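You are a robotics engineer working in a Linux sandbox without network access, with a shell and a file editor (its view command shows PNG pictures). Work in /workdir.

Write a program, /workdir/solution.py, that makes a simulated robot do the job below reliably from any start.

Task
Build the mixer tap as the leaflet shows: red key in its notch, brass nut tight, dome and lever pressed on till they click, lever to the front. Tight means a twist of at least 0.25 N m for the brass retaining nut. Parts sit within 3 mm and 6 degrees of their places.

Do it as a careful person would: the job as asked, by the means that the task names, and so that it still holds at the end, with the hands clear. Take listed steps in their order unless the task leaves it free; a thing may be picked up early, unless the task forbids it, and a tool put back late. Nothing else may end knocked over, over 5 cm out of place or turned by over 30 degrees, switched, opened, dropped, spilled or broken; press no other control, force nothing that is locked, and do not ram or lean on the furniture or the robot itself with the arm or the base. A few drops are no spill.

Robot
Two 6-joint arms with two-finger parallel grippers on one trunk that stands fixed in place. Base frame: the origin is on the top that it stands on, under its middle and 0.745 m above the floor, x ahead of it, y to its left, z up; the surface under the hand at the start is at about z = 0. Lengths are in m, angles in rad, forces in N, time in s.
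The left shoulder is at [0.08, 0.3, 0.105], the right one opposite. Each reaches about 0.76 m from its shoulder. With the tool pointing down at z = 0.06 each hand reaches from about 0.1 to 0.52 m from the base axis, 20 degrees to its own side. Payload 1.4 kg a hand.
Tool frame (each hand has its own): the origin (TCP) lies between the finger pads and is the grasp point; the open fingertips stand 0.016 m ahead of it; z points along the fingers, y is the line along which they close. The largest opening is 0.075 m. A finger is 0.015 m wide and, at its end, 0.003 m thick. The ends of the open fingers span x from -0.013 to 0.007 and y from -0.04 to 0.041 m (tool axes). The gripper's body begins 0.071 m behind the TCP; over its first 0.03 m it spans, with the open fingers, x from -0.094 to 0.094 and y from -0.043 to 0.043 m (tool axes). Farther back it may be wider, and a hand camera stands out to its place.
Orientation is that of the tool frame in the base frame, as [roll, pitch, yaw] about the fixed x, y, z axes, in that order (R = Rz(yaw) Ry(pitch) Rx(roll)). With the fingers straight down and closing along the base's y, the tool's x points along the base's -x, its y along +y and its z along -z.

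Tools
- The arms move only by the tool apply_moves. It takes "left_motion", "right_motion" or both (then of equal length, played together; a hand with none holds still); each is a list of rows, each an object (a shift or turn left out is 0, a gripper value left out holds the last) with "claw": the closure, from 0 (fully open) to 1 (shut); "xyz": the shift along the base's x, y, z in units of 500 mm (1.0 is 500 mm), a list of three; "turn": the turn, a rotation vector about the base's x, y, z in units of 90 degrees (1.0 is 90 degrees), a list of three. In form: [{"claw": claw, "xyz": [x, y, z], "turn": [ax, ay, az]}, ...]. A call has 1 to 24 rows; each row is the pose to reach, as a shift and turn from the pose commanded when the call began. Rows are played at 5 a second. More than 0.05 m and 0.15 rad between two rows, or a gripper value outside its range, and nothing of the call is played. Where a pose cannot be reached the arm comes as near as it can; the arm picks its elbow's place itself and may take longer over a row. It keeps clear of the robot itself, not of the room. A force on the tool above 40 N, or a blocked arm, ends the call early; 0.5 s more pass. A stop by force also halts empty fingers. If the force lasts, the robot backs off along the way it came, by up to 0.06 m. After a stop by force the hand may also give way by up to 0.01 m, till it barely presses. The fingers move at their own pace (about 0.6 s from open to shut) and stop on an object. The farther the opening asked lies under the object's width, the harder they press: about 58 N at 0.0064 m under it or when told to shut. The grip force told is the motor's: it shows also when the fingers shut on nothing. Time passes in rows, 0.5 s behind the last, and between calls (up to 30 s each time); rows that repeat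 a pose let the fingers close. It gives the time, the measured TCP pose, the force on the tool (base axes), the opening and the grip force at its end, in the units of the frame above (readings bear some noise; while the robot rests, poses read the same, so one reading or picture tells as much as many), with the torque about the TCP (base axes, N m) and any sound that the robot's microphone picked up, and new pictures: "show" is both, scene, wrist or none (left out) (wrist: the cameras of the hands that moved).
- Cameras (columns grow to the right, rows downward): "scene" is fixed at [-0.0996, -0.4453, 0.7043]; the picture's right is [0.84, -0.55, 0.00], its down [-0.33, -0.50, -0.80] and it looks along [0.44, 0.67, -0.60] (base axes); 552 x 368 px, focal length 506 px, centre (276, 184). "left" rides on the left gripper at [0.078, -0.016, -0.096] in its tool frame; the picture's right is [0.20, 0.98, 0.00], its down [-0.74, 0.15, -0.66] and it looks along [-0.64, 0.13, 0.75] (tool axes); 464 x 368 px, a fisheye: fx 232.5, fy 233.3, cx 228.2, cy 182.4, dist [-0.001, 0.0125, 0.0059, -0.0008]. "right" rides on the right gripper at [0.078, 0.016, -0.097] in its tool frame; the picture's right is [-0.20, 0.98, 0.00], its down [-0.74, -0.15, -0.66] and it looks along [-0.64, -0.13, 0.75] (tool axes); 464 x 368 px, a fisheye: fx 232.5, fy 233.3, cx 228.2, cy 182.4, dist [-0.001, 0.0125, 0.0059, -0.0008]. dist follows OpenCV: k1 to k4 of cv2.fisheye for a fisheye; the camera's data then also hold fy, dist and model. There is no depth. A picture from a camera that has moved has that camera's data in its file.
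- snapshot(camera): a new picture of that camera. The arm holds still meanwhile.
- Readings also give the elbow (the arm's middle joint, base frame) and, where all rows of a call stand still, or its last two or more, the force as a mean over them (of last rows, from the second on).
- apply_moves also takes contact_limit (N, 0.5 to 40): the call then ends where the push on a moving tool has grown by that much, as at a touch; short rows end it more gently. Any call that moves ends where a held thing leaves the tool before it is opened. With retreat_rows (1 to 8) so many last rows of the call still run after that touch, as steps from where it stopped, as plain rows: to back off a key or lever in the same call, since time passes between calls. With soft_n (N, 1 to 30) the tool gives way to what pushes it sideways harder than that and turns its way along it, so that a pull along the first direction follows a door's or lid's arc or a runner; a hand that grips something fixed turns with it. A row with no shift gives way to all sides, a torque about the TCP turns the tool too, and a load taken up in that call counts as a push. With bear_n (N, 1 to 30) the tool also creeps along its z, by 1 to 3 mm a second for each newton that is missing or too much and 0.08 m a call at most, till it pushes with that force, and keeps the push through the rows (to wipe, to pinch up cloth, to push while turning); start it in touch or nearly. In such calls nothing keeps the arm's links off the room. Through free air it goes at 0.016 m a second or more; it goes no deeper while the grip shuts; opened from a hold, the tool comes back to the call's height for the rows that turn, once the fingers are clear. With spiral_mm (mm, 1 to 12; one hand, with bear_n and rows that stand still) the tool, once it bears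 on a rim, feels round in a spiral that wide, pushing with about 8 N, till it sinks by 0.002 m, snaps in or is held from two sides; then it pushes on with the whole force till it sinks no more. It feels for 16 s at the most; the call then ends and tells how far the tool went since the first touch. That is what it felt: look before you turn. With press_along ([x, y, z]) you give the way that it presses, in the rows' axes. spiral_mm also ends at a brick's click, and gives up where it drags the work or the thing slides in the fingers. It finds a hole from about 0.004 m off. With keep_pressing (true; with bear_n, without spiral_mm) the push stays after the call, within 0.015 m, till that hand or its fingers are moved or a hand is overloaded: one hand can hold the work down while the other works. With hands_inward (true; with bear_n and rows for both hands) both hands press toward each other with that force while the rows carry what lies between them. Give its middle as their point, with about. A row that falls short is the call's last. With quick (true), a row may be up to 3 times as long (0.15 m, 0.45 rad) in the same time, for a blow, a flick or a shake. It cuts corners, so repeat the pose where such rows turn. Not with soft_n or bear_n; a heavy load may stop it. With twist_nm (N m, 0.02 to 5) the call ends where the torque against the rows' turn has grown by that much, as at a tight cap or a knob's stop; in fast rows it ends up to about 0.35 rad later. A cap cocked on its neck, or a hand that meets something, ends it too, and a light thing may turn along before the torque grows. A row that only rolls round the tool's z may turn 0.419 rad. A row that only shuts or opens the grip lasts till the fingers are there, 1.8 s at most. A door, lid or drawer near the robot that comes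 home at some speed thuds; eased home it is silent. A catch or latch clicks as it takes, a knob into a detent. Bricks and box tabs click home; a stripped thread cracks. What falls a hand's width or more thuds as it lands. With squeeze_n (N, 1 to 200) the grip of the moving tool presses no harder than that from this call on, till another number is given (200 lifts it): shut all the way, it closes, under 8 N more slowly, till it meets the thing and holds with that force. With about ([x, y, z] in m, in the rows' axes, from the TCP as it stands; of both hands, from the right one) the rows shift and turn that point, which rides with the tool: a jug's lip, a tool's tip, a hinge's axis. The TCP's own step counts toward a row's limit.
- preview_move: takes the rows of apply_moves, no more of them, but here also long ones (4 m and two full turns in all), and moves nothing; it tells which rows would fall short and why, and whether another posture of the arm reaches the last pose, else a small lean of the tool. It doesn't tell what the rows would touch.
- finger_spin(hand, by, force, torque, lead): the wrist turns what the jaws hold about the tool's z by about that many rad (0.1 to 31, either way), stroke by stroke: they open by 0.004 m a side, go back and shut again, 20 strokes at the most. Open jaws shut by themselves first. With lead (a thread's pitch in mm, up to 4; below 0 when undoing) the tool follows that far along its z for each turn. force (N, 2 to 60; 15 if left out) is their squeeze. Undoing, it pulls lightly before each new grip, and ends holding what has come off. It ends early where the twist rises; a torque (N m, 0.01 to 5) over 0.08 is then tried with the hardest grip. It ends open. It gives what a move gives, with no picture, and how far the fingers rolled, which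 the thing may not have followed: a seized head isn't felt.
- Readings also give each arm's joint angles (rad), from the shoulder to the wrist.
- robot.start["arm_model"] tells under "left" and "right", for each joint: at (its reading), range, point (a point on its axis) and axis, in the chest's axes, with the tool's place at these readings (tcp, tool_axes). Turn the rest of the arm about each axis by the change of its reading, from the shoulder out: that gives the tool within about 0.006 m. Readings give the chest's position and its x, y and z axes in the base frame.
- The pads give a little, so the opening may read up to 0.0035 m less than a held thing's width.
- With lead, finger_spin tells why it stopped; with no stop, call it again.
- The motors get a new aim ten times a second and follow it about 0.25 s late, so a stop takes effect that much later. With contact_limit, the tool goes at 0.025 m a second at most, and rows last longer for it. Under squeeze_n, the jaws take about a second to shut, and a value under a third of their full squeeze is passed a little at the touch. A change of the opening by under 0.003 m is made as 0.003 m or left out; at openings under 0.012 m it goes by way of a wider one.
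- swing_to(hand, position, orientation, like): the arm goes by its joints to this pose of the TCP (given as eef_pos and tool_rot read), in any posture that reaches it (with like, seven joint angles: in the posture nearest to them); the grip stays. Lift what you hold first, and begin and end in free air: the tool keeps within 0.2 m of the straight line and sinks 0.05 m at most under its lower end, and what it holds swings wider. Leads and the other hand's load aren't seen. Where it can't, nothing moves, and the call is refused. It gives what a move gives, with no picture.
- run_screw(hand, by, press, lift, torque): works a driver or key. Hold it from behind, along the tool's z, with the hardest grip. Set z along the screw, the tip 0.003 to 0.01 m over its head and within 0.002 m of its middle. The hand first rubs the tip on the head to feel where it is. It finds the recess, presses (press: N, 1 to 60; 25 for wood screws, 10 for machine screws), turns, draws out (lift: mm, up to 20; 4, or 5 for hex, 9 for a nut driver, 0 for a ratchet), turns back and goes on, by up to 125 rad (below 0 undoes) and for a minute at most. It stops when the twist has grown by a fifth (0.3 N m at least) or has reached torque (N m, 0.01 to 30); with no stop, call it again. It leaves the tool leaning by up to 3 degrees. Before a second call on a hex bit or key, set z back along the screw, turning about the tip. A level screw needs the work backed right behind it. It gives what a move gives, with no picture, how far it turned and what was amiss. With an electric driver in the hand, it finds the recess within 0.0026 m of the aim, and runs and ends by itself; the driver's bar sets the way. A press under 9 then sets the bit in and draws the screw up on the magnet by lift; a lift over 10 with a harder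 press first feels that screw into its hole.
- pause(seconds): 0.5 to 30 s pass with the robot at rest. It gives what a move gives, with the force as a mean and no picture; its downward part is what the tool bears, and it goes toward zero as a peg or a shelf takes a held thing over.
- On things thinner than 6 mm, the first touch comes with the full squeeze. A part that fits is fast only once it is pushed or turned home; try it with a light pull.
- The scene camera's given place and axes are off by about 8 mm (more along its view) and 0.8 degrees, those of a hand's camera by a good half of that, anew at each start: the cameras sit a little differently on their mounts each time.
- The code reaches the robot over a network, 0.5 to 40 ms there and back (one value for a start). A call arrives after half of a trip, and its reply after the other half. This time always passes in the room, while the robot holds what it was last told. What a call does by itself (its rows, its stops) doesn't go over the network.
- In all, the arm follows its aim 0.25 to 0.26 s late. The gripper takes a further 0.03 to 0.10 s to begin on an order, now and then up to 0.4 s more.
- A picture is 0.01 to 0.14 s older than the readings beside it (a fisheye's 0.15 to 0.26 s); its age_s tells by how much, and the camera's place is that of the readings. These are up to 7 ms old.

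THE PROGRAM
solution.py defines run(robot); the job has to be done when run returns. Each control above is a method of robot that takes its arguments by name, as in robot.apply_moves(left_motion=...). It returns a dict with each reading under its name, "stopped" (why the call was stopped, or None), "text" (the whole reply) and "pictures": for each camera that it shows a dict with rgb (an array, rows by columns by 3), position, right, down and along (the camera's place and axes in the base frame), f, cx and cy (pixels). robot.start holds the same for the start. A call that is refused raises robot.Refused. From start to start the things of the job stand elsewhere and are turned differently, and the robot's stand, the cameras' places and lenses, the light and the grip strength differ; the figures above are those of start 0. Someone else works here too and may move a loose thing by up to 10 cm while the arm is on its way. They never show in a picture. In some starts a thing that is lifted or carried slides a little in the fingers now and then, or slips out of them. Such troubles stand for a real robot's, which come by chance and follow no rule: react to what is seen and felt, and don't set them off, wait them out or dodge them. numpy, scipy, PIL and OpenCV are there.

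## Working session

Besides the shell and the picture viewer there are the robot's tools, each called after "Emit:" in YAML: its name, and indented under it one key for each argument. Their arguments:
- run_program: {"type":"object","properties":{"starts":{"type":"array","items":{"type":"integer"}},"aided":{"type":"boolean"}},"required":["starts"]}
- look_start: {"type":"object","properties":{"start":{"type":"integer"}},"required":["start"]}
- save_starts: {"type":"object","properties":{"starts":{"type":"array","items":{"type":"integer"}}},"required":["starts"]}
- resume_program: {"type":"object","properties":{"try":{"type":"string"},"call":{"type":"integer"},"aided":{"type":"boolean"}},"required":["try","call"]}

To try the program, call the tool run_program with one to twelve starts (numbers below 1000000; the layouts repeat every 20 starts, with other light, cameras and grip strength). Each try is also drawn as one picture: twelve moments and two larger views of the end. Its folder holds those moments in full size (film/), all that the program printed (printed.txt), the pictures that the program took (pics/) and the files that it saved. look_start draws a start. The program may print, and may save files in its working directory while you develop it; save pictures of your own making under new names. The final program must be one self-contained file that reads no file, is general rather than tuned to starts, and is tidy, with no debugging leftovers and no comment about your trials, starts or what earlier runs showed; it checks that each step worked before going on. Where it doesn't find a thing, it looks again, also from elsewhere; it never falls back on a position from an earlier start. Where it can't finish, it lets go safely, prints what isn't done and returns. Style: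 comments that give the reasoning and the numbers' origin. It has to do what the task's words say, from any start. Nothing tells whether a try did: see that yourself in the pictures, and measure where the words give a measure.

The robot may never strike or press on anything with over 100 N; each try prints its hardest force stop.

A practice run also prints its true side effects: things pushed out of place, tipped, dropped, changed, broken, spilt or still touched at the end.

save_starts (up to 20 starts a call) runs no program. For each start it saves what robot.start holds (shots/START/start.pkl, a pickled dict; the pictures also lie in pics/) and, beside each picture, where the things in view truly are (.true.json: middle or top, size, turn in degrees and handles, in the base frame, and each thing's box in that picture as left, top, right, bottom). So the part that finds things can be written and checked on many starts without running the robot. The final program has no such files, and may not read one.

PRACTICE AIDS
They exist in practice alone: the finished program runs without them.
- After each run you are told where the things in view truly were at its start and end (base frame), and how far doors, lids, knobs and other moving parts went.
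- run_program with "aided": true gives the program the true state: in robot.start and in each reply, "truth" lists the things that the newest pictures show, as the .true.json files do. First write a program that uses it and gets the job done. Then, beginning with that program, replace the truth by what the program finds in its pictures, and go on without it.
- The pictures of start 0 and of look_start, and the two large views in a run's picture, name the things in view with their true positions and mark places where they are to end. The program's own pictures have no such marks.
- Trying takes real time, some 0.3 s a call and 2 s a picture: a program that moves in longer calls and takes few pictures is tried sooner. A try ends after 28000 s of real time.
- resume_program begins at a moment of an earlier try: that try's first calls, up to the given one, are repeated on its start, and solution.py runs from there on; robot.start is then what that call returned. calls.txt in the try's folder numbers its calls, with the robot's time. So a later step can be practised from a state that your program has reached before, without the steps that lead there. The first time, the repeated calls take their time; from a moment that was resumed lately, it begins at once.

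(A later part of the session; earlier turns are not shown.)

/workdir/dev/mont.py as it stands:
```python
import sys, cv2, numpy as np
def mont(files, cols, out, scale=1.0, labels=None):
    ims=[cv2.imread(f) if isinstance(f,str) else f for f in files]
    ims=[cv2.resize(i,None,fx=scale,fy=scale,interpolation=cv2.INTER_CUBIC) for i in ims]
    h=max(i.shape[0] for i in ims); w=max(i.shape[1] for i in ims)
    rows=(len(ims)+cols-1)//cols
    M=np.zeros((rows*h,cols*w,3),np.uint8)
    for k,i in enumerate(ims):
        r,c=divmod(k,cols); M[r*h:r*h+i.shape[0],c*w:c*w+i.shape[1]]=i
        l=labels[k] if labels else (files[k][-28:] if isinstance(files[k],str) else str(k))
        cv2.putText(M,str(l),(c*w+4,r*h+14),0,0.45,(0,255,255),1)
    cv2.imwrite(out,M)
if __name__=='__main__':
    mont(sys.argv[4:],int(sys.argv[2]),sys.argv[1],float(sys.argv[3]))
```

```bash
cd /workdir; cat src/10_math.py src/20_view.py
```

```text
import itertools

import cv2
import numpy as np
from scipy.optimize import least_squares
from scipy.spatial.transform import Rotation

MM = 0.001
DEG = np.pi / 180
UP = np.array([0.0, 0.0, 1.0])


class Setback(Exception):
    """A step did not work out; the text says what was seen or felt."""


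# ---------------------------------------------------------------- poses
# A pose is a 4 x 4 matrix. All helpers also take stacks of them.

def pose_of(position=(0, 0, 0), rotation=None):
    position = np.asarray(position, float)
    rotation = np.eye(3) if rotation is None else rotation
    pose = np.zeros(np.broadcast_shapes(position.shape[:-1], rotation.shape[:-2]) + (4, 4))
    pose[..., :3, :3], pose[..., :3, 3], pose[..., 3, 3] = rotation, position, 1
    return pose


def shift(x=0.0, y=0.0, z=0.0):
    return pose_of(np.stack(np.broadcast_arrays(x, y, z), -1))


def turn(axis, angle):
    """The pose that turns about x (0), y (1) or z (2)."""
    i, j = (axis + 1) % 3, (axis + 2) % 3
    pose = np.tile(np.eye(4), np.shape(angle) + (1, 1))
    pose[..., i, i] = pose[..., j, j] = np.cos(angle)
    pose[..., j, i], pose[..., i, j] = np.sin(angle), -np.sin(angle)
    return pose


def twist(values):
    """The pose for a shift (first three values) and a rotation vector."""
    values = np.asarray(values, float)
    return pose_of(values[:3], cv2.Rodrigues(values[3:].copy())[0])


def inverse(pose):
    return np.linalg.inv(pose)


def carry(pose, points):
    return np.asarray(points, float) @ np.swapaxes(pose[..., :3, :3], -1, -2) + pose[..., None, :3, 3] \
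        if np.ndim(points) > 1 else pose[..., :3, :3] @ np.asarray(points, float) + pose[..., :3, 3]


def gap(start, goal):
    """Shift and rotation vector from one pose to another, in base axes."""
    spin = Rotation.from_matrix(goal[:3, :3] @ start[:3, :3].T).as_rotvec()
    return np.r_[goal[:3, 3] - start[:3, 3], spin]


def moved(pose, change):
    """The pose after a change as gap() gives it."""
    return pose_of(pose[:3, 3] + change[:3], twist(change)[:3, :3] @ pose[:3, :3])


def blend(start, goal, steps):
    change = gap(start, goal)
    return np.array([moved(start, change * k / steps) for k in range(1, steps + 1)])


def yaw_of(pose):
    return np.arctan2(pose[1, 0] - pose[0, 1], pose[0, 0] + pose[1, 1])


def lean_of(pose):
    return np.arccos(np.clip(pose[2, 2], -1, 1))


def wrap(angle):
    return (angle + np.pi) % (2 * np.pi) - np.pi


def unit(vectors):
    return vectors / (np.linalg.norm(vectors, axis=-1, keepdims=True) + 1e-12)


def length(vectors):
    return np.linalg.norm(vectors, axis=-1)


# ---------------------------------------------------------------- arm kinematics
# Link sizes and joint ranges are those of robot.start["arm_model"], with the
# angles counted from the posture "upper arm upright, fingers straight down".

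FINGERS_DOWN = turn(1, np.pi)
SHOULDER = np.array([0.02, 0.0, 0.105])
UPPER_ARM = 0.264
FOREARM = np.array([0.245, 0.0, 0.06])
WRIST_DROP = 0.074
WRIST_TO_TCP = np.array([0.044, 0.0, 0.1663])
JOINT_LOW = np.array([-2.58, -1.536, -1.536, -3.107, -1.536, -2.059])
JOINT_HIGH = np.array([2.58, 2.059, 1.483, -0.035, 1.536, 2.059])


def chain(foot, joints):
    """Poses of the elbow, the forearm's end and the tool at these joint angles."""
    q = np.moveaxis(np.asarray(joints, float), -1, 0)
    elbow = shift(*foot) @ turn(2, q[0]) @ shift(*SHOULDER) @ turn(1, q[1]) @ shift(z=UPPER_ARM)
    wrist = elbow @ turn(1, q[2]) @ shift(*FOREARM) @ turn(1, q[3])
    tool = wrist @ shift(z=-WRIST_DROP) @ turn(0, q[4]) @ turn(2, q[5]) @ FINGERS_DOWN
    return elbow, wrist, tool @ shift(*WRIST_TO_TCP)


def joints_for(foot, tool):
    """Joint angles (elbow up) for a tool pose; NaN where it is too far away."""
    centre = carry(tool, -WRIST_TO_TCP) - foot
    swing = np.arctan2(centre[..., 1], centre[..., 0])
    r = turn(2, -swing) @ tool @ FINGERS_DOWN
    pitch = np.arctan2(r[..., 0, 2], r[..., 2, 2])
    side = -np.arcsin(np.clip(r[..., 1, 2], -1, 1))
    roll = np.arctan2(r[..., 1, 0], r[..., 1, 1])
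    out = np.hypot(centre[..., 0], centre[..., 1]) + WRIST_DROP * np.sin(pitch) - SHOULDER[0]
    high = centre[..., 2] + WRIST_DROP * np.cos(pitch) - SHOULDER[2]
    fore = length(FOREARM)
    with np.errstate(invalid="ignore"):
        bend = np.arccos((out ** 2 + high ** 2 - UPPER_ARM ** 2 - fore ** 2) / (2 * UPPER_ARM * fore))
    lift = np.arctan2(out, high) - np.arctan2(fore * np.sin(bend), UPPER_ARM + fore * np.cos(bend))
    elbow = bend - np.arctan2(FOREARM[0], FOREARM[2])
    return np.stack([swing, lift, elbow, pitch - lift - elbow, side, roll], -1)


def joint_room(joints):
    """Least distance of any joint from its end stop; negative where out of reach."""
    return np.nan_to_num(np.minimum(joints - JOINT_LOW, JOINT_HIGH - joints).min(-1), nan=-1.0)


def leaning(heading, lean):
    """Tool orientation whose fingers lean from straight down toward a heading.

    The jaws then close level, and the camera looks from the near side.
    """
    return turn(2, heading) @ turn(1, -np.asarray(lean)) @ FINGERS_DOWN


# ---------------------------------------------------------------- pictures

class View:
    """A picture with the best known pose of its camera (axes: right, down, along)."""

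    def __init__(self, picture):
        self.rgb = np.asarray(picture["rgb"])
        self.focal = np.array([picture["f"], picture.get("fy", picture["f"])])
        self.centre = np.array([picture["cx"], picture["cy"]])
        self.bend = np.r_[picture["dist"][::-1], 1] if picture.get("model") == "fisheye" else None
        u, _, v = np.linalg.svd(np.column_stack([picture[k] for k in ("right", "down", "along")]))
        self.pose = pose_of(picture["position"], u @ v)
        self.hand = self.reading = self.opening = self.tool = None

        # Brightness and two colour differences, doubled: brass and bare board
        # often differ in colour alone.
        red, green, blue = np.moveaxis(cv2.GaussianBlur(self.rgb.astype(np.float32), (0, 0), 0.6), -1, 0)
        grey = (red + green + blue) / 3
        self.tones = np.dstack([grey, red - green, (red + green) / 2 - blue])
        self.in_frame = np.ones(grey.shape, np.uint8)
        if self.bend is not None:
            rows, columns = np.indices(grey.shape)
            self.in_frame[np.hypot(columns - self.centre[0], rows - self.centre[1]) > self.focal[0] * 1.02] = 0
        self.clear = self.in_frame

    @property
    def eye(self):
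        return self.pose[:3, 3]

    def project(self, points):
        local = (np.asarray(points, float) - self.eye) @ self.pose[:3, :3]
        if self.bend is None:
            return self.centre + self.focal * local[..., :2] / np.maximum(local[..., 2:], 1e-6)
        across = length(local[..., :2]) + 1e-12
        angle = np.minimum(np.arctan2(across, local[..., 2]), 1.7)
        return self.centre + self.focal * local[..., :2] * (angle * np.polyval(self.bend, angle ** 2) / across)[..., None]

    def own_rays(self, pixels):
        """Unit rays through pixels, in the camera's axes."""
        flat = (np.asarray(pixels, float) - self.centre) / self.focal
        if self.bend is None:
            return unit(np.concatenate([flat, np.ones_like(flat[..., :1])], -1))
        seen = angle = length(flat)[..., None] + 1e-12
        for _ in range(5):
            angle = seen / np.polyval(self.bend, angle ** 2)
        return np.concatenate([flat * np.sin(angle) / seen, np.cos(angle)], -1)

    def rays(self, pixels):
        return self.own_rays(pixels) @ self.pose[:3, :3].T

    def on_level(self, pixels, height):
        """Where the rays through pixels meet the level plane at this height."""
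        rays = self.rays(pixels)
        return self.eye + rays * (height - self.eye[2]) / np.minimum(rays[..., 2:], -1e-3)

    def shows(self, pixels, mask=None):
        return sample(self.clear if mask is None else mask, pixels, cv2.INTER_NEAREST) > 0


def sample(image, pixels, how=cv2.INTER_LINEAR):
    """The image's values at an array of pixels; zero outside it."""
    flat = np.asarray(pixels, np.float32).reshape(-1, 2)
    count = len(flat)
    # cv2.remap wants a map with sides under 32768.
    grid = np.zeros((count // 1024 + 1, 1024, 2), np.float32)
    grid.reshape(-1, 2)[:count] = flat
    values = cv2.remap(image, grid, None, how)
    return values.reshape((-1,) + image.shape[2:])[:count].reshape(np.shape(pixels)[:-1] + image.shape[2:])


# ---------------------------------------------------------------- shapes
# Every solid gives its contours as seen from an eye (points and directions)
# and tells how far points lie from it.

class Lathe:
    """A solid of revolution about z, from a closed anticlockwise profile.

    The profile's corners are (radius, height) in mm; those with a third
    entry are sharp and show as rings.
    """

    CELL, MARGIN = 0.25, 20

    def __init__(self, profile, pose=None):
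        self.pose = np.eye(4) if pose is None else pose
        corners = np.array([corner[:2] for corner in profile], float)
        sharp = [len(corner) > 2 for corner in profile]
        self.rings = corners[sharp] * MM
        sides = np.roll(corners, -1, 0) - corners
        normals = unit(np.column_stack([sides[:, 1], -sides[:, 0]]))
        smooth = unit(normals + np.roll(normals, 1, 0))
        self.walls = []
        for k, side in enumerate(sides):
            following = (k + 1) % len(sides)
            first = normals[k] if sharp[k] else smooth[k]
            last = normals[k] if sharp[following] else smooth[following]
            if max(first[0], last[0]) > 0.05:
                part = np.linspace(0, 1, int(length(side) / 1.5) + 2)[:, None]
                self.walls.append(((corners[k] + part * side) * MM, unit(first + part * (last - first))))
        self.low = corners[:, 1].min() - self.MARGIN
        cells = np.round((corners - [0, self.low]) / self.CELL).astype(np.int32)
        section = np.zeros(cells.max(0)[::-1] + int(self.MARGIN / self.CELL), np.uint8)
        cv2.fillPoly(section, [cells], 1)
        self.field = (cv2.distanceTransform(1 - section, cv2.DIST_L2, 5)
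                      - cv2.distanceTransform(section, cv2.DIST_L2, 5)) * self.CELL * MM

    def contours(self, eye, spacing):
        points, directions = [np.zeros((0, 3))], [np.zeros((0, 3))]
        for radius, height in self.rings:
            angle = np.linspace(0, 2 * np.pi, max(8, int(2 * np.pi * radius / spacing)), endpoint=False)
            points.append(np.column_stack([radius * np.cos(angle), radius * np.sin(angle), np.full_like(angle, height)]))
            directions.append(np.column_stack([-np.sin(angle), np.cos(angle), 0 * angle]))
        away, bearing = np.hypot(eye[0], eye[1]) + 1e-9, np.arctan2(eye[1], eye[0])
        for places, normals in self.walls:
            # The outline is where the surface's normal is square to the line
            # of sight. Solve for the angle on a fine profile, then thin it out.
            fine = np.linspace(0, len(places) - 1, 12 * len(places))
            r, h, nr, nh = (np.interp(fine, np.arange(len(places)), v) for v in (*places.T, *normals.T))
            cosine = (nr * r + nh * (h - eye[2])) / (np.maximum(nr, 1e-6) * away)
            r, h, nr, nh, cosine = (v[np.abs(cosine) <= 1] for v in (r, h, nr, nh, cosine))
            for hand in (-1, 1) if len(r) > 1 else ():
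                angle = bearing + hand * np.arccos(cosine)
                point = np.column_stack([r * np.cos(angle), r * np.sin(angle), h])
                normal = np.column_stack([nr * np.cos(angle), nr * np.sin(angle), nh])
                direction = unit(np.cross(normal, point - eye))
                run = np.r_[0, np.cumsum(np.abs((np.diff(point, axis=0) * direction[1:]).sum(1)))]
                keep = np.unique(np.searchsorted(run, np.arange(spacing / 2, run[-1], spacing)))
                points.append(point[keep])
                directions.append(direction[keep])
        return np.vstack(points), np.vstack(directions)

    def distance(self, points):
        cells = np.stack([np.hypot(points[..., 0], points[..., 1]) / MM, points[..., 2] / MM - self.low], -1) / self.CELL
        within = np.clip(cells, 0, np.array(self.field.shape[::-1]) - 1)
        return sample(self.field, within, cv2.INTER_NEAREST) + length(cells - within) * self.CELL * MM


class Block:
    """A box between two corners (mm); its edges stop short of rounded corners."""

    def __init__(self, low, high, pose=None, rounded=0.0):
        self.pose = np.eye(4) if pose is None else pose
        self.low, self.high, self.rounded = np.array(low) * MM, np.array(high) * MM, rounded * MM

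    def contours(self, eye, spacing):
        points, directions = [], []
        for axis in range(2 if self.rounded else 3):
            first, last = self.low[axis] + self.rounded, self.high[axis] - self.rounded
            count = max(1, int(round((last - first) / spacing)))
            for sides in itertools.product((self.low, self.high), repeat=2):
                edge = np.empty((count, 3))
                edge[:, axis] = first + (np.arange(count) + 0.5) * (last - first) / count
                for side, other in zip(sides, ((axis + 1) % 3, (axis + 2) % 3)):
                    edge[:, other] = side[other]
                points.append(edge)
                directions.append(np.tile(np.eye(3)[axis], (count, 1)))
        return np.vstack(points), np.vstack(directions)

    def distance(self, points):
        beyond = np.maximum(self.low - points, points - self.high)
        return length(np.maximum(beyond, 0)) + np.minimum(beyond.max(-1), 0)


def rod(start, end, radius):
    """A round bar between two points (mm) whose ends do not show."""
    start, end = np.array(start, float), np.array(end, float)
    along = unit(end - start)
    size = length(end - start)
    axes = np.column_stack([[1, 0, 0], np.cross(along, [1, 0, 0]), along])
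    bar = Lathe([(0, 0), (radius, 0, 1), (radius, size, 1), (0, size)], pose_of(start * MM, axes))
    bar.rings = []
    return bar


def distance_to(shape, points):
    """How far points (in the shape's axes) lie from its solids; negative inside."""
    return np.min([solid.distance(carry(inverse(solid.pose), points)) for solid in shape], 0)


def seen_contours(shape, eye, spacing, hiding=()):
    """The contours of a list of solids that an eye can see, in the shape's axes.

    hiding lists other shapes, with their poses in these axes.
    """
    points, directions = [], []
    for solid in shape:
        own, along = solid.contours(carry(inverse(solid.pose), eye), spacing)
        points.append(carry(solid.pose, own))
        directions.append(along @ solid.pose[:3, :3].T)
    points, directions = np.vstack(points), np.vstack(directions)
    # Step toward the eye: finely near by, where the walls are thin.
    steps = np.r_[np.arange(1, 60, 1.2), np.arange(60, 200, 4)] * MM
    sight = points[:, None] + unit(eye - points)[:, None] * np.minimum(steps, length(eye - points)[:, None])[..., None]
    hidden = distance_to(shape, sight).min(1) < -0.6 * MM
    for other, pose in hiding:
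        hidden |= distance_to(other, carry(inverse(pose), sight)).min(1) < -0.6 * MM
    return points[~hidden], directions[~hidden]


# ---------------------------------------------------------------- fitting contours to edges

STEP_PX = 0.5


def edge_peaks(view, pixels, normals, reach, mask=None):
    """Edges across a contour: their offsets (px) and their strengths (0 to 1)."""
    offsets = np.arange(-reach - 1.5, reach + 1.51, STEP_PX)
    line = pixels[:, None] + normals[:, None] * offsets[:, None]
    along = np.column_stack([-normals[:, 1], normals[:, 0]])[:, None]
    strips = np.array([sample(view.tones, line + k * along) for k in (-2, -1, 0, 1, 2)])
    tones = strips.mean(0)
    across = length(tones[:, 2:] - tones[:, :-2])
    # An edge that runs the contour's way changes across it, not along it.
    lengthwise = length(strips[3:].mean(0) - strips[:2].mean(0))[:, 1:-1] / 3
    slope = np.maximum(across - 0.7 * lengthwise, 0) / (tones[:, 1:-1, 0] + 25)
    before, here, after = slope[:, :-2], slope[:, 1:-1], slope[:, 2:]
    peak = (here > before) & (here >= after) & view.shows(line[:, 2:-2], mask)
    fine = np.clip(0.5 * (before - after) / np.minimum(before - 2 * here + after, -1e-9), -0.5, 0.5)
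    # Grain gives slopes of about 0.01, so 0.035 counts as half an edge.
    return offsets[2:-2] + fine * STEP_PX, peak * here ** 2 / (here ** 2 + 0.035 ** 2)


def match_edges(offsets, strengths, slopes, centre, spread, rng, tolerance=0.6):
    """The parameters that lay contour points on edges, and how well each then lies.

    A point moves by slopes @ x pixels. The parameters are scaled so that their
    prior is a unit normal about centre; they are searched within spread of 0.
    """
    order = np.argsort(-strengths, 1)[:, :max(4, offsets.shape[1] // 7)]
    grid = np.arange(offsets.min() - 2, offsets.max() + 2, STEP_PX)
    offsets, strengths = np.take_along_axis(offsets, order, 1), np.take_along_axis(strengths, order, 1)
    rows = np.arange(len(slopes))
    x, scatter = np.zeros(len(centre)), np.eye(len(centre)) * spread ** 2
    widest = np.percentile(length(slopes), 75) * spread
    # Random search, narrowing as the edges are blurred less.
    for blur in np.geomspace(max(widest / 3, 0.8), 0.8, 6) if widest > 0.8 else ():
        table = (strengths[:, None] * np.exp(-0.5 * ((grid[:, None] - offsets[:, None]) / blur) ** 2)).max(2)
        trials = np.vstack([x, rng.multivariate_normal(x, scatter, 250 * len(x))])
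        cells = np.clip(np.rint((trials @ slopes.T - grid[0]) / STEP_PX), 0, len(grid) - 1).astype(int)
        score = table[rows, cells].sum(1) - ((trials - centre) ** 2).sum(1)
        best = trials[np.argsort(-score)[:10 * len(x)]]
        x, scatter = best[0], np.atleast_2d(np.cov(best.T)) * 1.5 + np.eye(len(x)) * 1e-4
    # Then least squares on the nearest edges. Neighbouring points share their
    # errors, so each counts as if it were good to only 1.5 px.
    for blur in np.geomspace(1.0, tolerance, 8):
        support = strengths * np.exp(-0.5 * ((offsets - (slopes @ x)[:, None]) / blur) ** 2)
        nearest = support.argmax(1)
        weighted = slopes.T * support[rows, nearest] / 1.5 ** 2
        x = np.linalg.solve(weighted @ slopes + np.eye(len(x)), weighted @ offsets[rows, nearest] + centre)
    return x, support[rows, nearest]


def fit_contours(views, contours, place, size, start=None, rounds=3, spread=1.0, whole_frame=False):
    """Fit size parameters (each with a unit normal prior) to the edges in views.

    contours(view, x) gives the points and directions to be matched, and
    place(view, x, points) puts such points into the base frame. Returns the
    parameters and the support (0 to 1) of each point, view by view.
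    """
    rng = np.random.default_rng(0)
    x = np.zeros(size) if start is None else np.array(start, float)
    for _ in range(rounds):
        seen = []
        for view in views:
            points, directions = contours(view, x)
            pixels = view.project(place(view, x, points))
            along = view.project(place(view, x, points + directions * 1e-4)) - pixels
            keep = view.shows(pixels, view.in_frame if whole_frame else None) & (length(along) > 0.005)
            points, pixels, along = points[keep], pixels[keep], unit(along[keep])
            normals = np.column_stack([along[:, 1], -along[:, 0]])
            slopes = np.column_stack([((view.project(place(view, x + 1e-3 * e, points)) - pixels) * normals).sum(1)
                                      for e in np.eye(size)]) / 1e-3
            seen.append((pixels, normals, slopes))
        slopes = np.vstack([entry[2] for entry in seen])
        if len(slopes) < 10:
            return x, [np.zeros(0) for _ in views]
        reach = np.ceil(np.clip(2.5 * spread * np.percentile(length(slopes), 90), 3, 40))
        peaks = [edge_peaks(view, pixels, normals, reach, view.in_frame if whole_frame else None)
                 for view, (pixels, normals, _) in zip(views, seen)]
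        step, support = match_edges(*(np.vstack(part) for part in zip(*peaks)), slopes, -x, spread, rng)
        x = x + step
        spread *= 0.3
    return x, np.split(support, np.cumsum([len(entry[0]) for entry in seen])[:-1])


def fit_shape(views, shape, guess, doubt, hiding=(), rider=None, rounds=3, spacing_px=2.5):
    """The pose of a shape near a guess, and the share of its contours that show.

    doubt gives how far off the guess may be: three shifts and three turns in
    the shape's own axes, zero for what is known. If the shape rides on
    something, rider(view) gives that thing's pose and the guess is relative to it.
    """
    basis = np.diag(doubt)[:, np.flatnonzero(doubt)]

    def pose_in(view, x):
        return (np.eye(4) if rider is None else rider(view)) @ guess @ twist(basis @ x)

    def contours(view, x):
        back = inverse(pose_in(view, x))
        eye = carry(back, view.eye)
        return seen_contours(shape, eye, spacing_px * length(eye) / view.focal[0],
                             [(other, back @ pose) for other, pose in hiding])

    x, support = fit_contours(views, contours, lambda view, x, points: carry(pose_in(view, x), points),
                              basis.shape[1], rounds=rounds)
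    support = np.concatenate(support)
    return guess @ twist(basis @ x), support.sum() / max(len(support), 30)
```

```bash
cd /workdir; cat src/30_parts.py src/40_calib.py src/50_rig.py
```

```text
# ---------------------------------------------------------------- the parts
# Sizes in mm, measured in close pictures. A part's origin is the middle of its
# underside and its front (tube, key, blade) points along -y. The tap's origin
# is the middle of the brass body's upper rim, its notch toward -y.

BOARD_Z = 9 * MM
RIM_Z = 144 * MM
SLAB = [Block((-125, -130.3, -133), (125, 39.7, -105), rounded=12)]
BODY = [Lathe([(0, -105), (28.4, -105, 1), (28.4, -102), (26.5, -100), (26.5, -77, 1), (20.8, -77, 1), (20.8, -15, 1),
               (20.7, -0.4, 1), (18, -0.4, 1), (18, -35, 1), (0, -35)])]


class Part:
    """A loose part: its shape, where the pads take it and where it belongs."""

    def __init__(self, name, shape, width, tip, seat, entry, keyed, bulk):
        self.name, self.shape, self.keyed = name, shape, keyed
        self.width = width * MM     # across the round where the pads take it
        self.tip = tip * MM         # height of the fingertips on it
        self.seat = seat * MM       # height of its underside over the rim when it is home
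        self.entry = entry * MM     # the same where it first can meet the tap
        self.bulk = np.array(bulk) * MM     # balls (x, y, z, radius) that cover it


SPOUT = Part("spout", [Lathe([(21.45, 0, 1), (25.5, 0, 1), (25.5, 57, 1), (21.45, 57, 1)]),
                       rod((0, -27, 27), (0, -155, 81), 9), rod((0, -178, 80), (0, -178, 50), 9)],
             width=51, tip=24, seat=-77, entry=0, keyed=True,
             bulk=[(0, 0, 18, 29), (0, 0, 40, 29), (0, -178, 58, 13), (0, -172, 79, 13)]
             + [(0, -y, 16 + 0.42 * y, 12) for y in range(40, 160, 16)])
CARTRIDGE = Part("cartridge", [Lathe([(0, 0), (17.6, 0, 1), (17.6, 9, 1), (17.6, 34, 1), (11.6, 34, 1), (11.6, 49, 1), (0, 49)]),
                               Block((-4, -4.9, 49), (4, 4.9, 66.5)), Block((-2.8, -20.3, 22), (2.8, -17, 32))],
                 width=23, tip=37, seat=-35, entry=0, keyed=True, bulk=[(0, 0, 17, 23), (0, 0, 50, 17)])
NUT = Part("nut", [Lathe([(21.3, 0, 1), (23.7, 0, 1), (23.7, 13.2, 1), (11.8, 13.2, 1), (11.8, 10.2, 1), (21.3, 10.2)])],
           width=48, tip=2, seat=-11, entry=22, keyed=False, bulk=[(x, y, 8, 13) for x in (-10, 10) for y in (-10, 10)])
DOME = Part("dome", [Lathe([(24.8, 0, 1), (27.7, 0, 1), (27.7, 14.5), (27, 17.5), (25, 21), (21.3, 24.3), (17, 26.7),
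                            (12.4, 28, 1), (12.4, 19.7, 1), (24.8, 17)])],
            width=55, tip=3, seat=-16, entry=20, keyed=False, bulk=[(x, y, 15, 17) for x in (-10, 10) for y in (-10, 10)])
LEVER = Part("lever", [Lathe([(0, 0), (20.2, 0, 1), (20.2, 18.9), (19.4, 21.9), (14, 24.8), (7, 25.9), (0, 26.2)]),
                       Block((-8.8, -82, -2.4), (8.8, 0, 2.4), shift(0, -20 * MM, 20 * MM) @ turn(0, -0.11))],
             width=40, tip=4, seat=16, entry=32, keyed=True,
             bulk=[(0, 0, 16, 21)] + [(0, -y, 18 + 0.11 * y, 11) for y in range(30, 100, 13)])
PARTS = [SPOUT, CARTRIDGE, NUT, DOME, LEVER]


# ---------------------------------------------------------------- the hands' true places
# The motors' readings are off by about a degree a joint and the cameras sit
# up to a centimetre from their given places. Both are measured from pictures.

# Edges of one finger as its camera sees them (mm, tool axes, y from the pad
# outward), each with the number of points to match.
FINGER_EDGES = [((-12, 0, 4.6), (-43.5, 0, -40.5), 24), ((-12, 0, 4.6), (-4.9, 0, 12.4), 2),
                ((-4.9, 0, 12.4), (8.3, 0.3, 16), 2), ((8.3, 0.3, 16), (7.8, 6.2, -14.8), 10),
                ((7.8, 6.2, -14.8), (8.8, 17.9, -45.5), 20), ((5.6, 0, 9.5), (11.4, 0, -50.5), 14)]
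# The finger's end and its root as convex pieces, and the rail it runs on.
FINGER_PIECES = [[(8, 0, 16), (-5, 0, 12.5), (-12, 0, 4.6), (-26, 0, -15), (8, 6.2, -15), (8, 0, -15)],
                 [(-26, 0, -15), (8, 6.2, -15), (8, 0, -15), (-64, 0, -70), (13, 0, -72), (13, 30, -72), (9, 26, -60)]]
RAIL = list(itertools.product((-70, 20), (-62, 62), (-66, -140)))


def both_fingers(points, opening):
    return np.vstack([points + [0, opening / 2, 0], points * [1, -1, 1] - [0, opening / 2, 0]])


def pairs_between(corners, count):
    """Points on all lines between the corners (mm) of a convex piece."""
    part = np.linspace(0, 1, count)[:, None]
    return np.vstack([a + part * (b - a) for a, b in itertools.combinations(np.array(corners) * MM, 2)])


class Hand:
    """What is known of one arm: where its tool and camera truly are for a reading."""

    def __init__(self, side, start):
        self.side = side
        first_axis = np.array(start["arm_model"][side]["point"][0]) + start["chest position"]
        self.foot = np.array([first_axis[0], first_axis[1], start["chest position"][2] - SHOULDER[2]])
        self.mount = inverse(self.reading(start)) @ View(start["pictures"][side]).pose
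        self.offsets, self.sag = np.zeros(6), np.zeros(3)

    def reading(self, reply):
        rotation = Rotation.from_euler("xyz", reply[self.side + "_tool_rot"]).as_matrix()
        return pose_of(reply[self.side + "_eef_pos"], rotation)

    def joint_error(self, joints):
        """True minus read angles: fixed offsets, and sag with the weight's lever arm."""
        pitch = np.cumsum(joints[..., 1:4], -1)
        hand = -0.15 * np.sin(pitch[..., 2])
        fore = hand + FOREARM[0] * np.cos(pitch[..., 1]) + FOREARM[2] * np.sin(pitch[..., 1])
        levers = np.stack([fore + UPPER_ARM * np.sin(pitch[..., 0]), fore, hand], -1)
        error = self.offsets + 0 * joints
        error[..., 1:4] += self.sag * levers
        return error

    def true_tool(self, reading):
        joints = joints_for(self.foot, reading)
        return chain(self.foot, joints + self.joint_error(joints))[2]

    def joints_to_reach(self, tool):
        """The joint readings at which the tool truly has this pose."""
        joints = joints_for(self.foot, tool)
        return joints - self.joint_error(joints)

    def place(self, view):
        """Give a picture of this hand's camera its pose, and mask the fingers in it."""
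        view.tool = self.true_tool(view.reading)
        view.pose = view.tool @ self.mount
        pieces = [pairs_between(RAIL, 12)]
        for piece in FINGER_PIECES:
            pieces += np.split(both_fingers(pairs_between(piece, 6), view.opening), 2)
        covered = np.zeros_like(view.in_frame)
        for piece in pieces:
            outline = cv2.convexHull(np.rint(view.project(carry(view.tool, piece))).astype(np.int32))
            cv2.fillConvexPoly(covered, outline, 1)
        view.clear = view.in_frame * (1 - cv2.dilate(covered, np.ones((5, 5), np.uint8)))

    def find_mount(self, views):
        """Shift the camera on its mount till the fingers' edges lie where the views show them."""
        points, directions = [], []
        for first, last, count in FINGER_EDGES:
            first, last = np.array(first) * MM, np.array(last) * MM
            points.append(first + (np.arange(count)[:, None] + 0.5) / count * (last - first))
            directions.append(np.tile(unit(last - first), (count, 1)))
        points, directions = np.vstack(points), np.vstack(directions)
        for view in views:
            self.place(view)
        doubt = 6 * MM
        x, support = fit_contours(
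            views, lambda view, x: (both_fingers(points, view.opening), both_fingers(directions, 0)),
            lambda view, x, places: carry(view.tool, places - x * doubt), 3, whole_frame=True)
        self.mount = shift(*x * doubt) @ self.mount
        for view in views:
            self.place(view)
        return np.concatenate(support).mean()


def features_of(view):
    """Rays (camera axes) and descriptors of the picture's distinctive spots."""
    grey = (255 * (view.tones[..., 0] / 255) ** 0.6).astype(np.uint8)
    grey = cv2.createCLAHE(2.0, (6, 6)).apply(grey)
    mask = cv2.erode(view.clear, np.ones((9, 9), np.uint8))
    spots, descriptors = cv2.SIFT_create(700, contrastThreshold=0.012).detectAndCompute(grey, mask)
    if len(spots) < 2:
        return np.zeros((2, 3)), np.zeros((2, 128))
    # OpenCV's SIFT works on a doubled picture and reports 0.25 px too much.
    return view.own_rays(np.array([spot.pt for spot in spots]) - 0.25), unit(np.sqrt(descriptors))


def matched_rays(views):
    """Rows of (view, other view, ray, other ray) that seem to show the same spot."""
    features = [features_of(view) for view in views]
    rows = [np.zeros((0, 8))]
    for i, j in itertools.combinations(range(len(views)), 2):
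        likeness = features[i][1] @ features[j][1].T
        best = likeness.argmax(1)
        second, first = np.sqrt(2.0001 - 2 * np.partition(likeness, -2, 1)[:, -2:].T)
        own = np.flatnonzero((likeness.argmax(0)[best] == np.arange(len(best))) & (first < 0.78 * second))
        a, b = features[i][0][own], features[j][0][best[own]]
        base = views[j].eye - views[i].eye
        skew = (np.cross(unit(base), a @ views[i].pose[:3, :3].T) * (b @ views[j].pose[:3, :3].T)).sum(1)
        keep = np.flatnonzero(np.abs(skew) < 0.15)
        if len(keep) >= 8 and length(base) > 0.02:
            keep = keep[np.argsort(first[own][keep])[:80]]
            rows.append(np.column_stack([np.tile([i, j], (len(keep), 1)), a[keep], b[keep]]))
    return np.vstack(rows)


SAG = np.array([0.02, 0.0, 0.02])
SAG_DOUBT = np.array([0.02, 0.02, 0.05])


def calibrate(hands, views):
    """Fit the joints' offsets so that the rays to the same spot meet in all views.

    Each camera may also turn a little about the fingertips, which find_mount
    has pinned, and each view has the play of the joints (0.1 degree) to itself.
    Returns the number of matches that then agree within a pixel.
    """
    rows = matched_rays(views)
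    if len(rows) < 100:
        return 0
    first, second = rows[:, :2].T.astype(int)
    mounts = [hand.mount for hand in hands]
    joints = np.array([joints_for(view.hand.foot, view.reading) for view in views])
    doubt = np.r_[np.full(6, 1.2 * DEG), SAG_DOUBT, np.full(3, 0.5 * DEG)]
    shared = len(hands) * len(doubt)

    def cameras(x):
        poses = np.zeros((len(views), 4, 4))
        for hand, mount, values in zip(hands, mounts, x[:shared].reshape(len(hands), -1) * doubt):
            hand.offsets, hand.sag = values[:6], SAG + values[6:9]
            hand.mount = twist(np.r_[0, 0, 0, values[9:]]) @ mount
            own = np.array([view.hand is hand for view in views])
            play = x[shared:].reshape(-1, 6)[own] * 0.1 * DEG if len(x) > shared else 0
            poses[own] = chain(hand.foot, joints[own] + hand.joint_error(joints[own]) + play)[2] @ hand.mount
        return poses

    def misses(x):
        poses = cameras(x)
        a = np.einsum("nij,nj->ni", poses[first, :3, :3], rows[:, 2:5])
        b = np.einsum("nij,nj->ni", poses[second, :3, :3], rows[:, 5:8])
        base = unit(poses[second, :3, 3] - poses[first, :3, 3])
        across_a, across_b = np.cross(base, a), np.cross(base, b)
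        return (across_a * b).sum(1) / np.sqrt((across_a ** 2 + across_b ** 2).sum(1)) * views[0].focal[0]

    def residuals(x, tolerance):
        miss = misses(x) / tolerance
        return np.r_[np.sign(miss) * np.sqrt(np.log1p(miss ** 2)), x]

    x = np.zeros(shared)
    for tolerance in (8, 4, 2, 1):
        x = least_squares(residuals, x, args=(tolerance,), max_nfev=8).x
    x = least_squares(residuals, np.r_[x, np.zeros(6 * len(views))], args=(0.6,), max_nfev=8).x
    agreeing = int((np.abs(misses(x)) < 1).sum())
    for view, pose in zip(views, cameras(x)):
        view.hand.place(view)
        view.pose, view.tool = pose, pose @ inverse(view.hand.mount)
    return agreeing


# ---------------------------------------------------------------- keeping clear

# Balls (x, y, z, radius in mm, tool axes) that cover one finger (y from its pad
# outward), and the gripper's body with its motor, the camera and its stalk.
FINGER_BALLS = np.array([(3, 2, 11, 5), (-4, 2, 8, 5), (3, 3, 1, 5), (-5, 3, 0, 5), (-12, 3, -3, 5), (1, 4, -12, 8),
                         (-17, 3, -14, 7), (0, 8, -29, 11), (-24, 6, -29, 11), (-1, 12, -52, 17), (-36, 10, -52, 19)]) * MM
HAND_BALLS = np.array([(x, y, -93, 27) for x in (-68, -37, -6) for y in (-32, 0, 32)]
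                      + [(-44, 0, -130, 45), (-44, 0, -170, 48), (25, 0, -118, 20), (55, 0, -112, 20),
                         (85, 16, -104, 24), (85, -16, -104, 24)]) * MM
LINK_RADIUS = 0.05


def arm_balls(hand, joints, opening, load=None):
    """Centres (base frame) and radii of balls that cover an arm and its load."""
    elbow, wrist, tool = chain(hand.foot, joints + hand.joint_error(joints))
    own = [np.column_stack([both_fingers(FINGER_BALLS[:, :3], opening), np.tile(FINGER_BALLS[:, 3], 2)]), HAND_BALLS]
    if load is not None:
        own.append(load)
    own = np.vstack(own)
    part = np.linspace(0, 1, 5)[:, None]
    forearm = elbow[..., None, :3, 3] * (1 - part) + wrist[..., None, :3, 3] * part
    return (np.concatenate([carry(tool, own[:, :3]), forearm], -2), np.r_[own[:, 3], np.full(len(part), LINK_RADIUS)])


def clearance(things, centres, radii):
    """The least distance between balls and things, given as (shape, pose)."""
    least = np.full(centres.shape[:-2], np.inf)
    for shape, pose in things:
        least = np.minimum(least, (distance_to(shape, carry(inverse(pose), centres)) - radii).min(-1))
    return least


# ---------------------------------------------------------------- moving

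OPEN = 0.075
JOINT_MARGIN = 0.07     # the command runs ahead of the sagging arm by about this much


class Rig:
    """The robot, moved and read in true poses."""

    def __init__(self, robot):
        self.robot, self.reply = robot, robot.start
        self.hands = [Hand(side, robot.start) for side in ("left", "right")]
        self.rng = np.random.default_rng(0)

    def call(self, name, **arguments):
        self.reply = getattr(self.robot, name)(**arguments)
        return self.reply

    def other(self, hand):
        return self.hands[hand is self.hands[0]]

    def tool(self, hand):
        return hand.true_tool(hand.reading(self.reply))

    def joints(self, hand):
        return joints_for(hand.foot, hand.reading(self.reply))

    def opening(self, hand):
        return self.reply[hand.side + "_gripper_width"]

    def force(self, hand):
        return np.array(self.reply[hand.side + "_contact_force"])

    def torque(self, hand):
        return np.array(self.reply[hand.side + "_moment"])

    def view_of(self, hand, picture):
        view = View(picture)
        view.hand, view.reading, view.opening = hand, hand.reading(self.reply), self.opening(hand)
        hand.place(view)
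        return view

    def look(self, hand):
        return self.view_of(hand, self.robot.snapshot(camera=hand.side)["pictures"][hand.side])

    def play(self, hand, path, **options):
        """Run through joint angles, one set a row; True unless something stopped it.

        Rows count from the last command, and these are reckoned from the last
        reading: so whatever the arm lags behind its command is made up for.
        """
        poses = chain(hand.foot, np.asarray(path))[2]
        origin = hand.reading(self.reply)
        for first in range(0, len(poses), 24):
            batch = poses[first:first + 24]
            changes = [gap(origin, pose) for pose in batch]
            rows = [{"xyz": list(change[:3] / 0.5), "turn": list(change[3:] / (90 * DEG))} for change in changes]
            if self.call("apply_moves", **{hand.side + "_motion": rows}, **options)["stopped"]:
                return False
            origin = batch[-1]
        return True

    def line(self, hand, goal, step=0.03, angle=0.12):
        """Joint angles along the straight way from the tool's pose to a goal."""
        start = self.tool(hand)
        change = gap(start, goal)
        steps = int(max(length(change[:3]) / step, length(change[3:]) / angle)) + 1
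        return hand.joints_to_reach(blend(start, goal, steps))

    def glide(self, hand, goal, step=0.03, angle=0.12, **options):
        path = self.line(hand, goal, step, angle)
        if joint_room(path).min() < 0:
            raise Setback("the %s arm cannot reach along that way" % hand.side)
        return self.play(hand, path, **options)

    def settle(self, hand, goal, within=0.7 * MM, tries=5):
        """Glide to a goal and correct till friction has let the tool get there."""
        for attempt in range(tries):
            change = gap(self.tool(hand), goal)
            if length(change[:3] * [1, 1, 0.5]) < within and length(change[3:]) < 0.6 * DEG:
                break
            if not self.glide(hand, moved(self.tool(hand), change * (1 if attempt < 2 else 0.7))):
                return False
        return True

    def jaws(self, hand, opening, squeeze=200):
        claw = float(np.clip(1 - opening / OPEN, 0, 1))
        self.call("apply_moves", **{hand.side + "_motion": [{"claw": claw}] * 2}, squeeze_n=squeeze)
        return self.opening(hand)

    def sweep(self, hand, start, goal):
        """Joint angles from start to goal, in steps that are short enough for rows."""
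        tools = chain(hand.foot, np.linspace(start, goal, 13))[2]
        steps = np.array([gap(a, b) for a, b in zip(tools, tools[1:])])
        count = int(12 * max(length(steps[:, :3]).max() / 0.035, length(steps[:, 3:]).max() / 0.12)) + 1
        return np.linspace(start, goal, count + 1)[1:]

    def room(self, hand, joints, things, opening=None, load=None):
        """Clearance of an arm from things and from the other arm."""
        centres, radii = arm_balls(hand, joints, self.opening(hand) if opening is None else opening, load)
        idle = self.other(hand)
        others, sizes = (part[2 * len(FINGER_BALLS) - 1::2] for part in arm_balls(idle, self.joints(idle), OPEN))
        # The robot itself refuses to bring its arms within some centimetres.
        apart = (length(centres[..., ::3, None, :] - others) - sizes - radii[::3, None]).min((-1, -2)) - 0.05
        return np.minimum(clearance(things, centres, radii), apart)

    def travel(self, hand, goal, things, load=None):
        """Take the arm to joint angles, round whatever is in the way."""
        start = self.joints(hand)
        ends = self.room(hand, np.array([start, goal]), things, load=load)

        def slack(stops):
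            path = np.vstack([np.linspace(a, b, 16) for a, b in zip(stops, stops[1:])])
            tcp = chain(hand.foot, path)[2][:, :3, 3]
            # Keep 25 mm off, or as much as the nearer end of the way allows.
            wanted = np.minimum(0.025, np.minimum(ends[0] + 0.3 * length(tcp - tcp[0]),
                                                  ends[1] + 0.3 * length(tcp - tcp[-1]))) - 0.002
            return (self.room(hand, path, things, load=load) - wanted).min()

        ways = [[start, goal]]
        for spread in np.linspace(0, 1, 150):
            # Stops on the way are the ends, or what lies between, with the forearm raised.
            parts = np.sort(self.rng.uniform(-0.3, 1.3, self.rng.integers(1, 3))).clip(0, 1)
            stops = start + parts[:, None] * (goal - start) + self.rng.normal(size=(len(parts), 6)) * 0.3 * spread
            stops += np.outer(self.rng.uniform(0.1, 0.25 + 0.7 * spread, len(parts)), [0, -0.3, -0.8, 0.5, 0, 0])
            ways.append([start, *np.clip(stops, JOINT_LOW + 0.1, JOINT_HIGH - 0.1), goal])
        way = next((stops for stops in ways if slack(stops) >= 0), None)
        if way is None:
            raise Setback("the %s arm finds no clear way" % hand.side)
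        if not self.play(hand, np.vstack([self.sweep(hand, a, b) for a, b in zip(way, way[1:])])):
            raise Setback("the %s arm was stopped on its way: %s" % (hand.side, self.reply["stopped"]))
```

```bash
cd /workdir; cat dev/lib.py dev/dims.py; cat dev/mk.sh; ls runs; ls shots/0 shots/0/pics
```

```text
import glob,pickle,json,sys,time
sys.path.insert(0,'/workdir/dev')
from mont import mont
for _f in sorted(glob.glob('/workdir/src/*.py')): exec(compile(open(_f).read(),_f,'exec'))
np.set_printoptions(precision=4,suppress=True,linewidth=170)
def L(run):
    return pickle.load(open(glob.glob('/workdir/runs/%03d*/log.pkl'%run)[0] if isinstance(run,int) else '/workdir/runs/%s/log.pkl'%run,'rb'))
def state(log,i):
    while 'left_eef_pos' not in log[i][2]: i-=1
    return log[i][2]
def read_pose(r,h): return pose_of(r[h+'_eef_pos'],Rotation.from_euler('xyz',r[h+'_tool_rot']).as_matrix())
def V(log,i,cam=None):
    d=log[i][2]['pictures']; cam=cam or list(d)[0]; v=View(d[cam])
    if cam!='scene':
        s=state(log,i); v.hand=cam; v.reading=read_pose(s,cam); v.tool=v.reading; v.opening=s[cam+'_gripper_width']; v.mount=inverse(v.reading)@v.pose
    return v
def gam(im,g=0.7): return (255*(im/255.)**g).astype(np.uint8)
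def draw(v,pts=(),centre=None,half=None,out=400,g=0.7,rot=None):
    """pts: list of Nx3 base-frame arrays; upright crop about centre (+-half m) or the whole picture"""
    cols=[(0,255,0),(0,0,255),(255,128,0),(0,255,255),(255,0,255)]
    if centre is None:
        s=out/368; im=cv2.resize(gam(v.rgb[...,::-1],g),None,fx=s,fy=s,interpolation=cv2.INTER_CUBIC); f=lambda P:(v.project(P)+.5)*s-.5
    else:
        T=np.array(centre,float); a=unit(T-v.eye); r=unit(np.cross(a,UP)); d=np.cross(a,r); res=2*half/out; D=length(T-v.eye)
        x,y=np.meshgrid((np.arange(out)-out/2)*res,(np.arange(out)-out/2)*res)
        im=gam(sample(v.rgb,v.project(T+x[...,None]*r+y[...,None]*d),cv2.INTER_CUBIC)[...,::-1],g).copy()
        f=lambda P:np.c_[(P-v.eye)@r,(P-v.eye)@d]/((P-v.eye)@a)[:,None]*D/res+out/2
    for k,P in enumerate(pts):
        if len(P):
            for u in f(np.asarray(P)):
                if np.abs(u).max()<5000: cv2.circle(im,(int(u[0]*16),int(u[1]*16)),12,cols[k%5],-1,cv2.LINE_AA,4)
    if centre is None and v.hand and rot is not False: im=cv2.rotate(im,cv2.ROTATE_180)
    return im
def outline(v,shape,pose,px=4,hiding=()):
    back=inverse(pose); e=carry(back,v.eye)
    return carry(pose,seen_contours(shape,e,px*length(e)/v.focal[0],[(o,back@p) for o,p in hiding])[0])
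def start(s): return [('start',{},pickle.load(open('/workdir/shots/%d/start.pkl'%s,'rb')))]
def HV(log,i,hands,cam=None):
    v=V(log,i,cam); v.hand=hands[v.hand]; v.hand.place(v); v.i=i; return v
def calib(log,idx,st=None):
    hands={h:Hand(h,st or log[0][2]) for h in('left','right')}
    views=[HV(log,i,hands,h) for i in idx for h in (log[i][2].get('pictures') or {}) if h!='scene']
    q=[hd.find_mount([v for v in views if v.hand is hd][:6]) for hd in hands.values()]
    n=calibrate(list(hands.values()),views)
    return hands,views,q,n
exec(open('/workdir/dev/lib.py').read())
from scipy.spatial import cKDTree
def fit_dims(build,d0,sig,groups,blurs=(3,2,1.5,1,0.8),pv=(0.0007,0.002),verbose=True):
    """groups: list of (views, pose, doubt6, rider). each view has own small error pv. returns dims, poses per view"""
    keys=[k for k in d0 if sig.get(k,sig['*'])>0]; S=np.array([sig.get(k,sig['*']) for k in keys])
    items=[(g,v) for g,G in enumerate(groups) for v in G[0]]
    nd=len(keys); ng=len(groups); x=np.zeros(nd+6*ng+6*len(items)); PV=np.repeat(pv,3)
    def dims(x): return dict(d0,**{k:d0[k]+s*a for k,s,a in zip(keys,S,x)})
    def pose(x,n):
        g,v=items[n]; G=groups[g]
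        T=G[1]@twist(x[nd+6*g:nd+6*g+6]*np.array(G[2],float))
        if len(G)>3 and G[3]: T=v.tool@T
        return T@twist(x[nd+6*ng+6*n:][:6]*PV)
    def allc(shape,e,sp):
        o=[]
        for s in shape:
            p,d=s.contours(carry(inverse(s.pose),e),sp); o.append((carry(s.pose,p),d@s.pose[:3,:3].T))
        return np.vstack([a for a,b in o]),np.vstack([b for a,b in o])
    for blur in blurs:
        sh=build(dims(x)); pert=[]
        for k in range(nd):
            y=x.copy(); y[k]+=0.02/S[k]; pert.append(build(dims(y)))
        A=[];b=[];sup=[]
        for n,(g,v) in enumerate(items):
            T=pose(x,n); e=carry(inverse(T),v.eye); sp=2*length(e)/v.focal[0]
            p,d=seen_contours(sh,e,sp); u=v.project(carry(T,p)); k=v.shows(u); p,d,u=p[k],d[k],u[k]
            if len(p)<5: continue
            t=unit(v.project(carry(T,p+d*1e-4))-u); N=np.c_[t[:,1],-t[:,0]]
            o,s=edge_peaks(v,u,N,np.ceil(3*blur)); s=s*np.exp(-.5*(o/blur)**2); j=s.argmax(1); r=np.arange(len(j)); w=np.sqrt(s[r,j]); sup.append(s[r,j].mean())
            J=np.zeros((len(p),len(x)))
            def foot(shape):
                q,dq=allc(shape,e,sp/3); i=cKDTree(np.c_[q,np.abs(dq)*.002]).query(np.c_[p,np.abs(d)*.002])[1]; q,dq=q[i],dq[i]
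                return v.project(carry(T,q+dq*((p-q)*dq).sum(1)[:,None]))
            u0=foot(sh)
            for k in range(nd): J[:,k]=np.clip(((foot(pert[k])-u0)*N).sum(1)/0.02,-4,4)*S[k]
            for k in list(range(nd+6*g,nd+6*g+6))+list(range(nd+6*ng+6*n,nd+6*ng+6*n+6)):
                y=x.copy(); y[k]+=1e-3; J[:,k]=((v.project(carry(pose(y,n),p))-u)*N).sum(1)/1e-3
            A.append(J*w[:,None]); b.append(o[r,j]*w)
        A=np.vstack(A); b=np.concatenate(b); H=A.T@A+np.eye(len(x))
        x=x+np.linalg.solve(H,A.T@b-x)
    sd=np.sqrt(np.diag(np.linalg.inv(H)))[:nd]*S; D=dims(x)
    if verbose: print(' '.join('%s=%.2f(%.2f)'%(k,D[k],s) for k,s in zip(keys,sd)),'support',np.round(sup,2))
    return D,[pose(x,n) for n in range(len(items))],[v for g,v in items]
def load0():
    hands={}
    for k,d in pickle.load(open('dev/hands0.pkl','rb')).items(): hands[k]=Hand.__new__(Hand); hands[k].__dict__.update(d)
    log=L(4); W={}
    for i,p in pickle.load(open('dev/poses4.pkl','rb')).items():
        v=W[i]=HV(log,i,hands); v.pose=p; v.tool=p@inverse(v.hand.mount)
    return hands,W
#!/bin/bash
cd /workdir; cat dev/base.py dev/kin.py dev/cam.py dev/bot.py dev/$1.py > solution.py
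002_start1
003_start0
004_start0
005_start0
006_start0
shots/0:
pics
start.pkl

shots/0/pics:
000_left.json
000_left.png
000_left.true.json
000_right.json
000_right.png
000_right.true.json
000_scene.json
000_scene.png
000_scene.true.json
```

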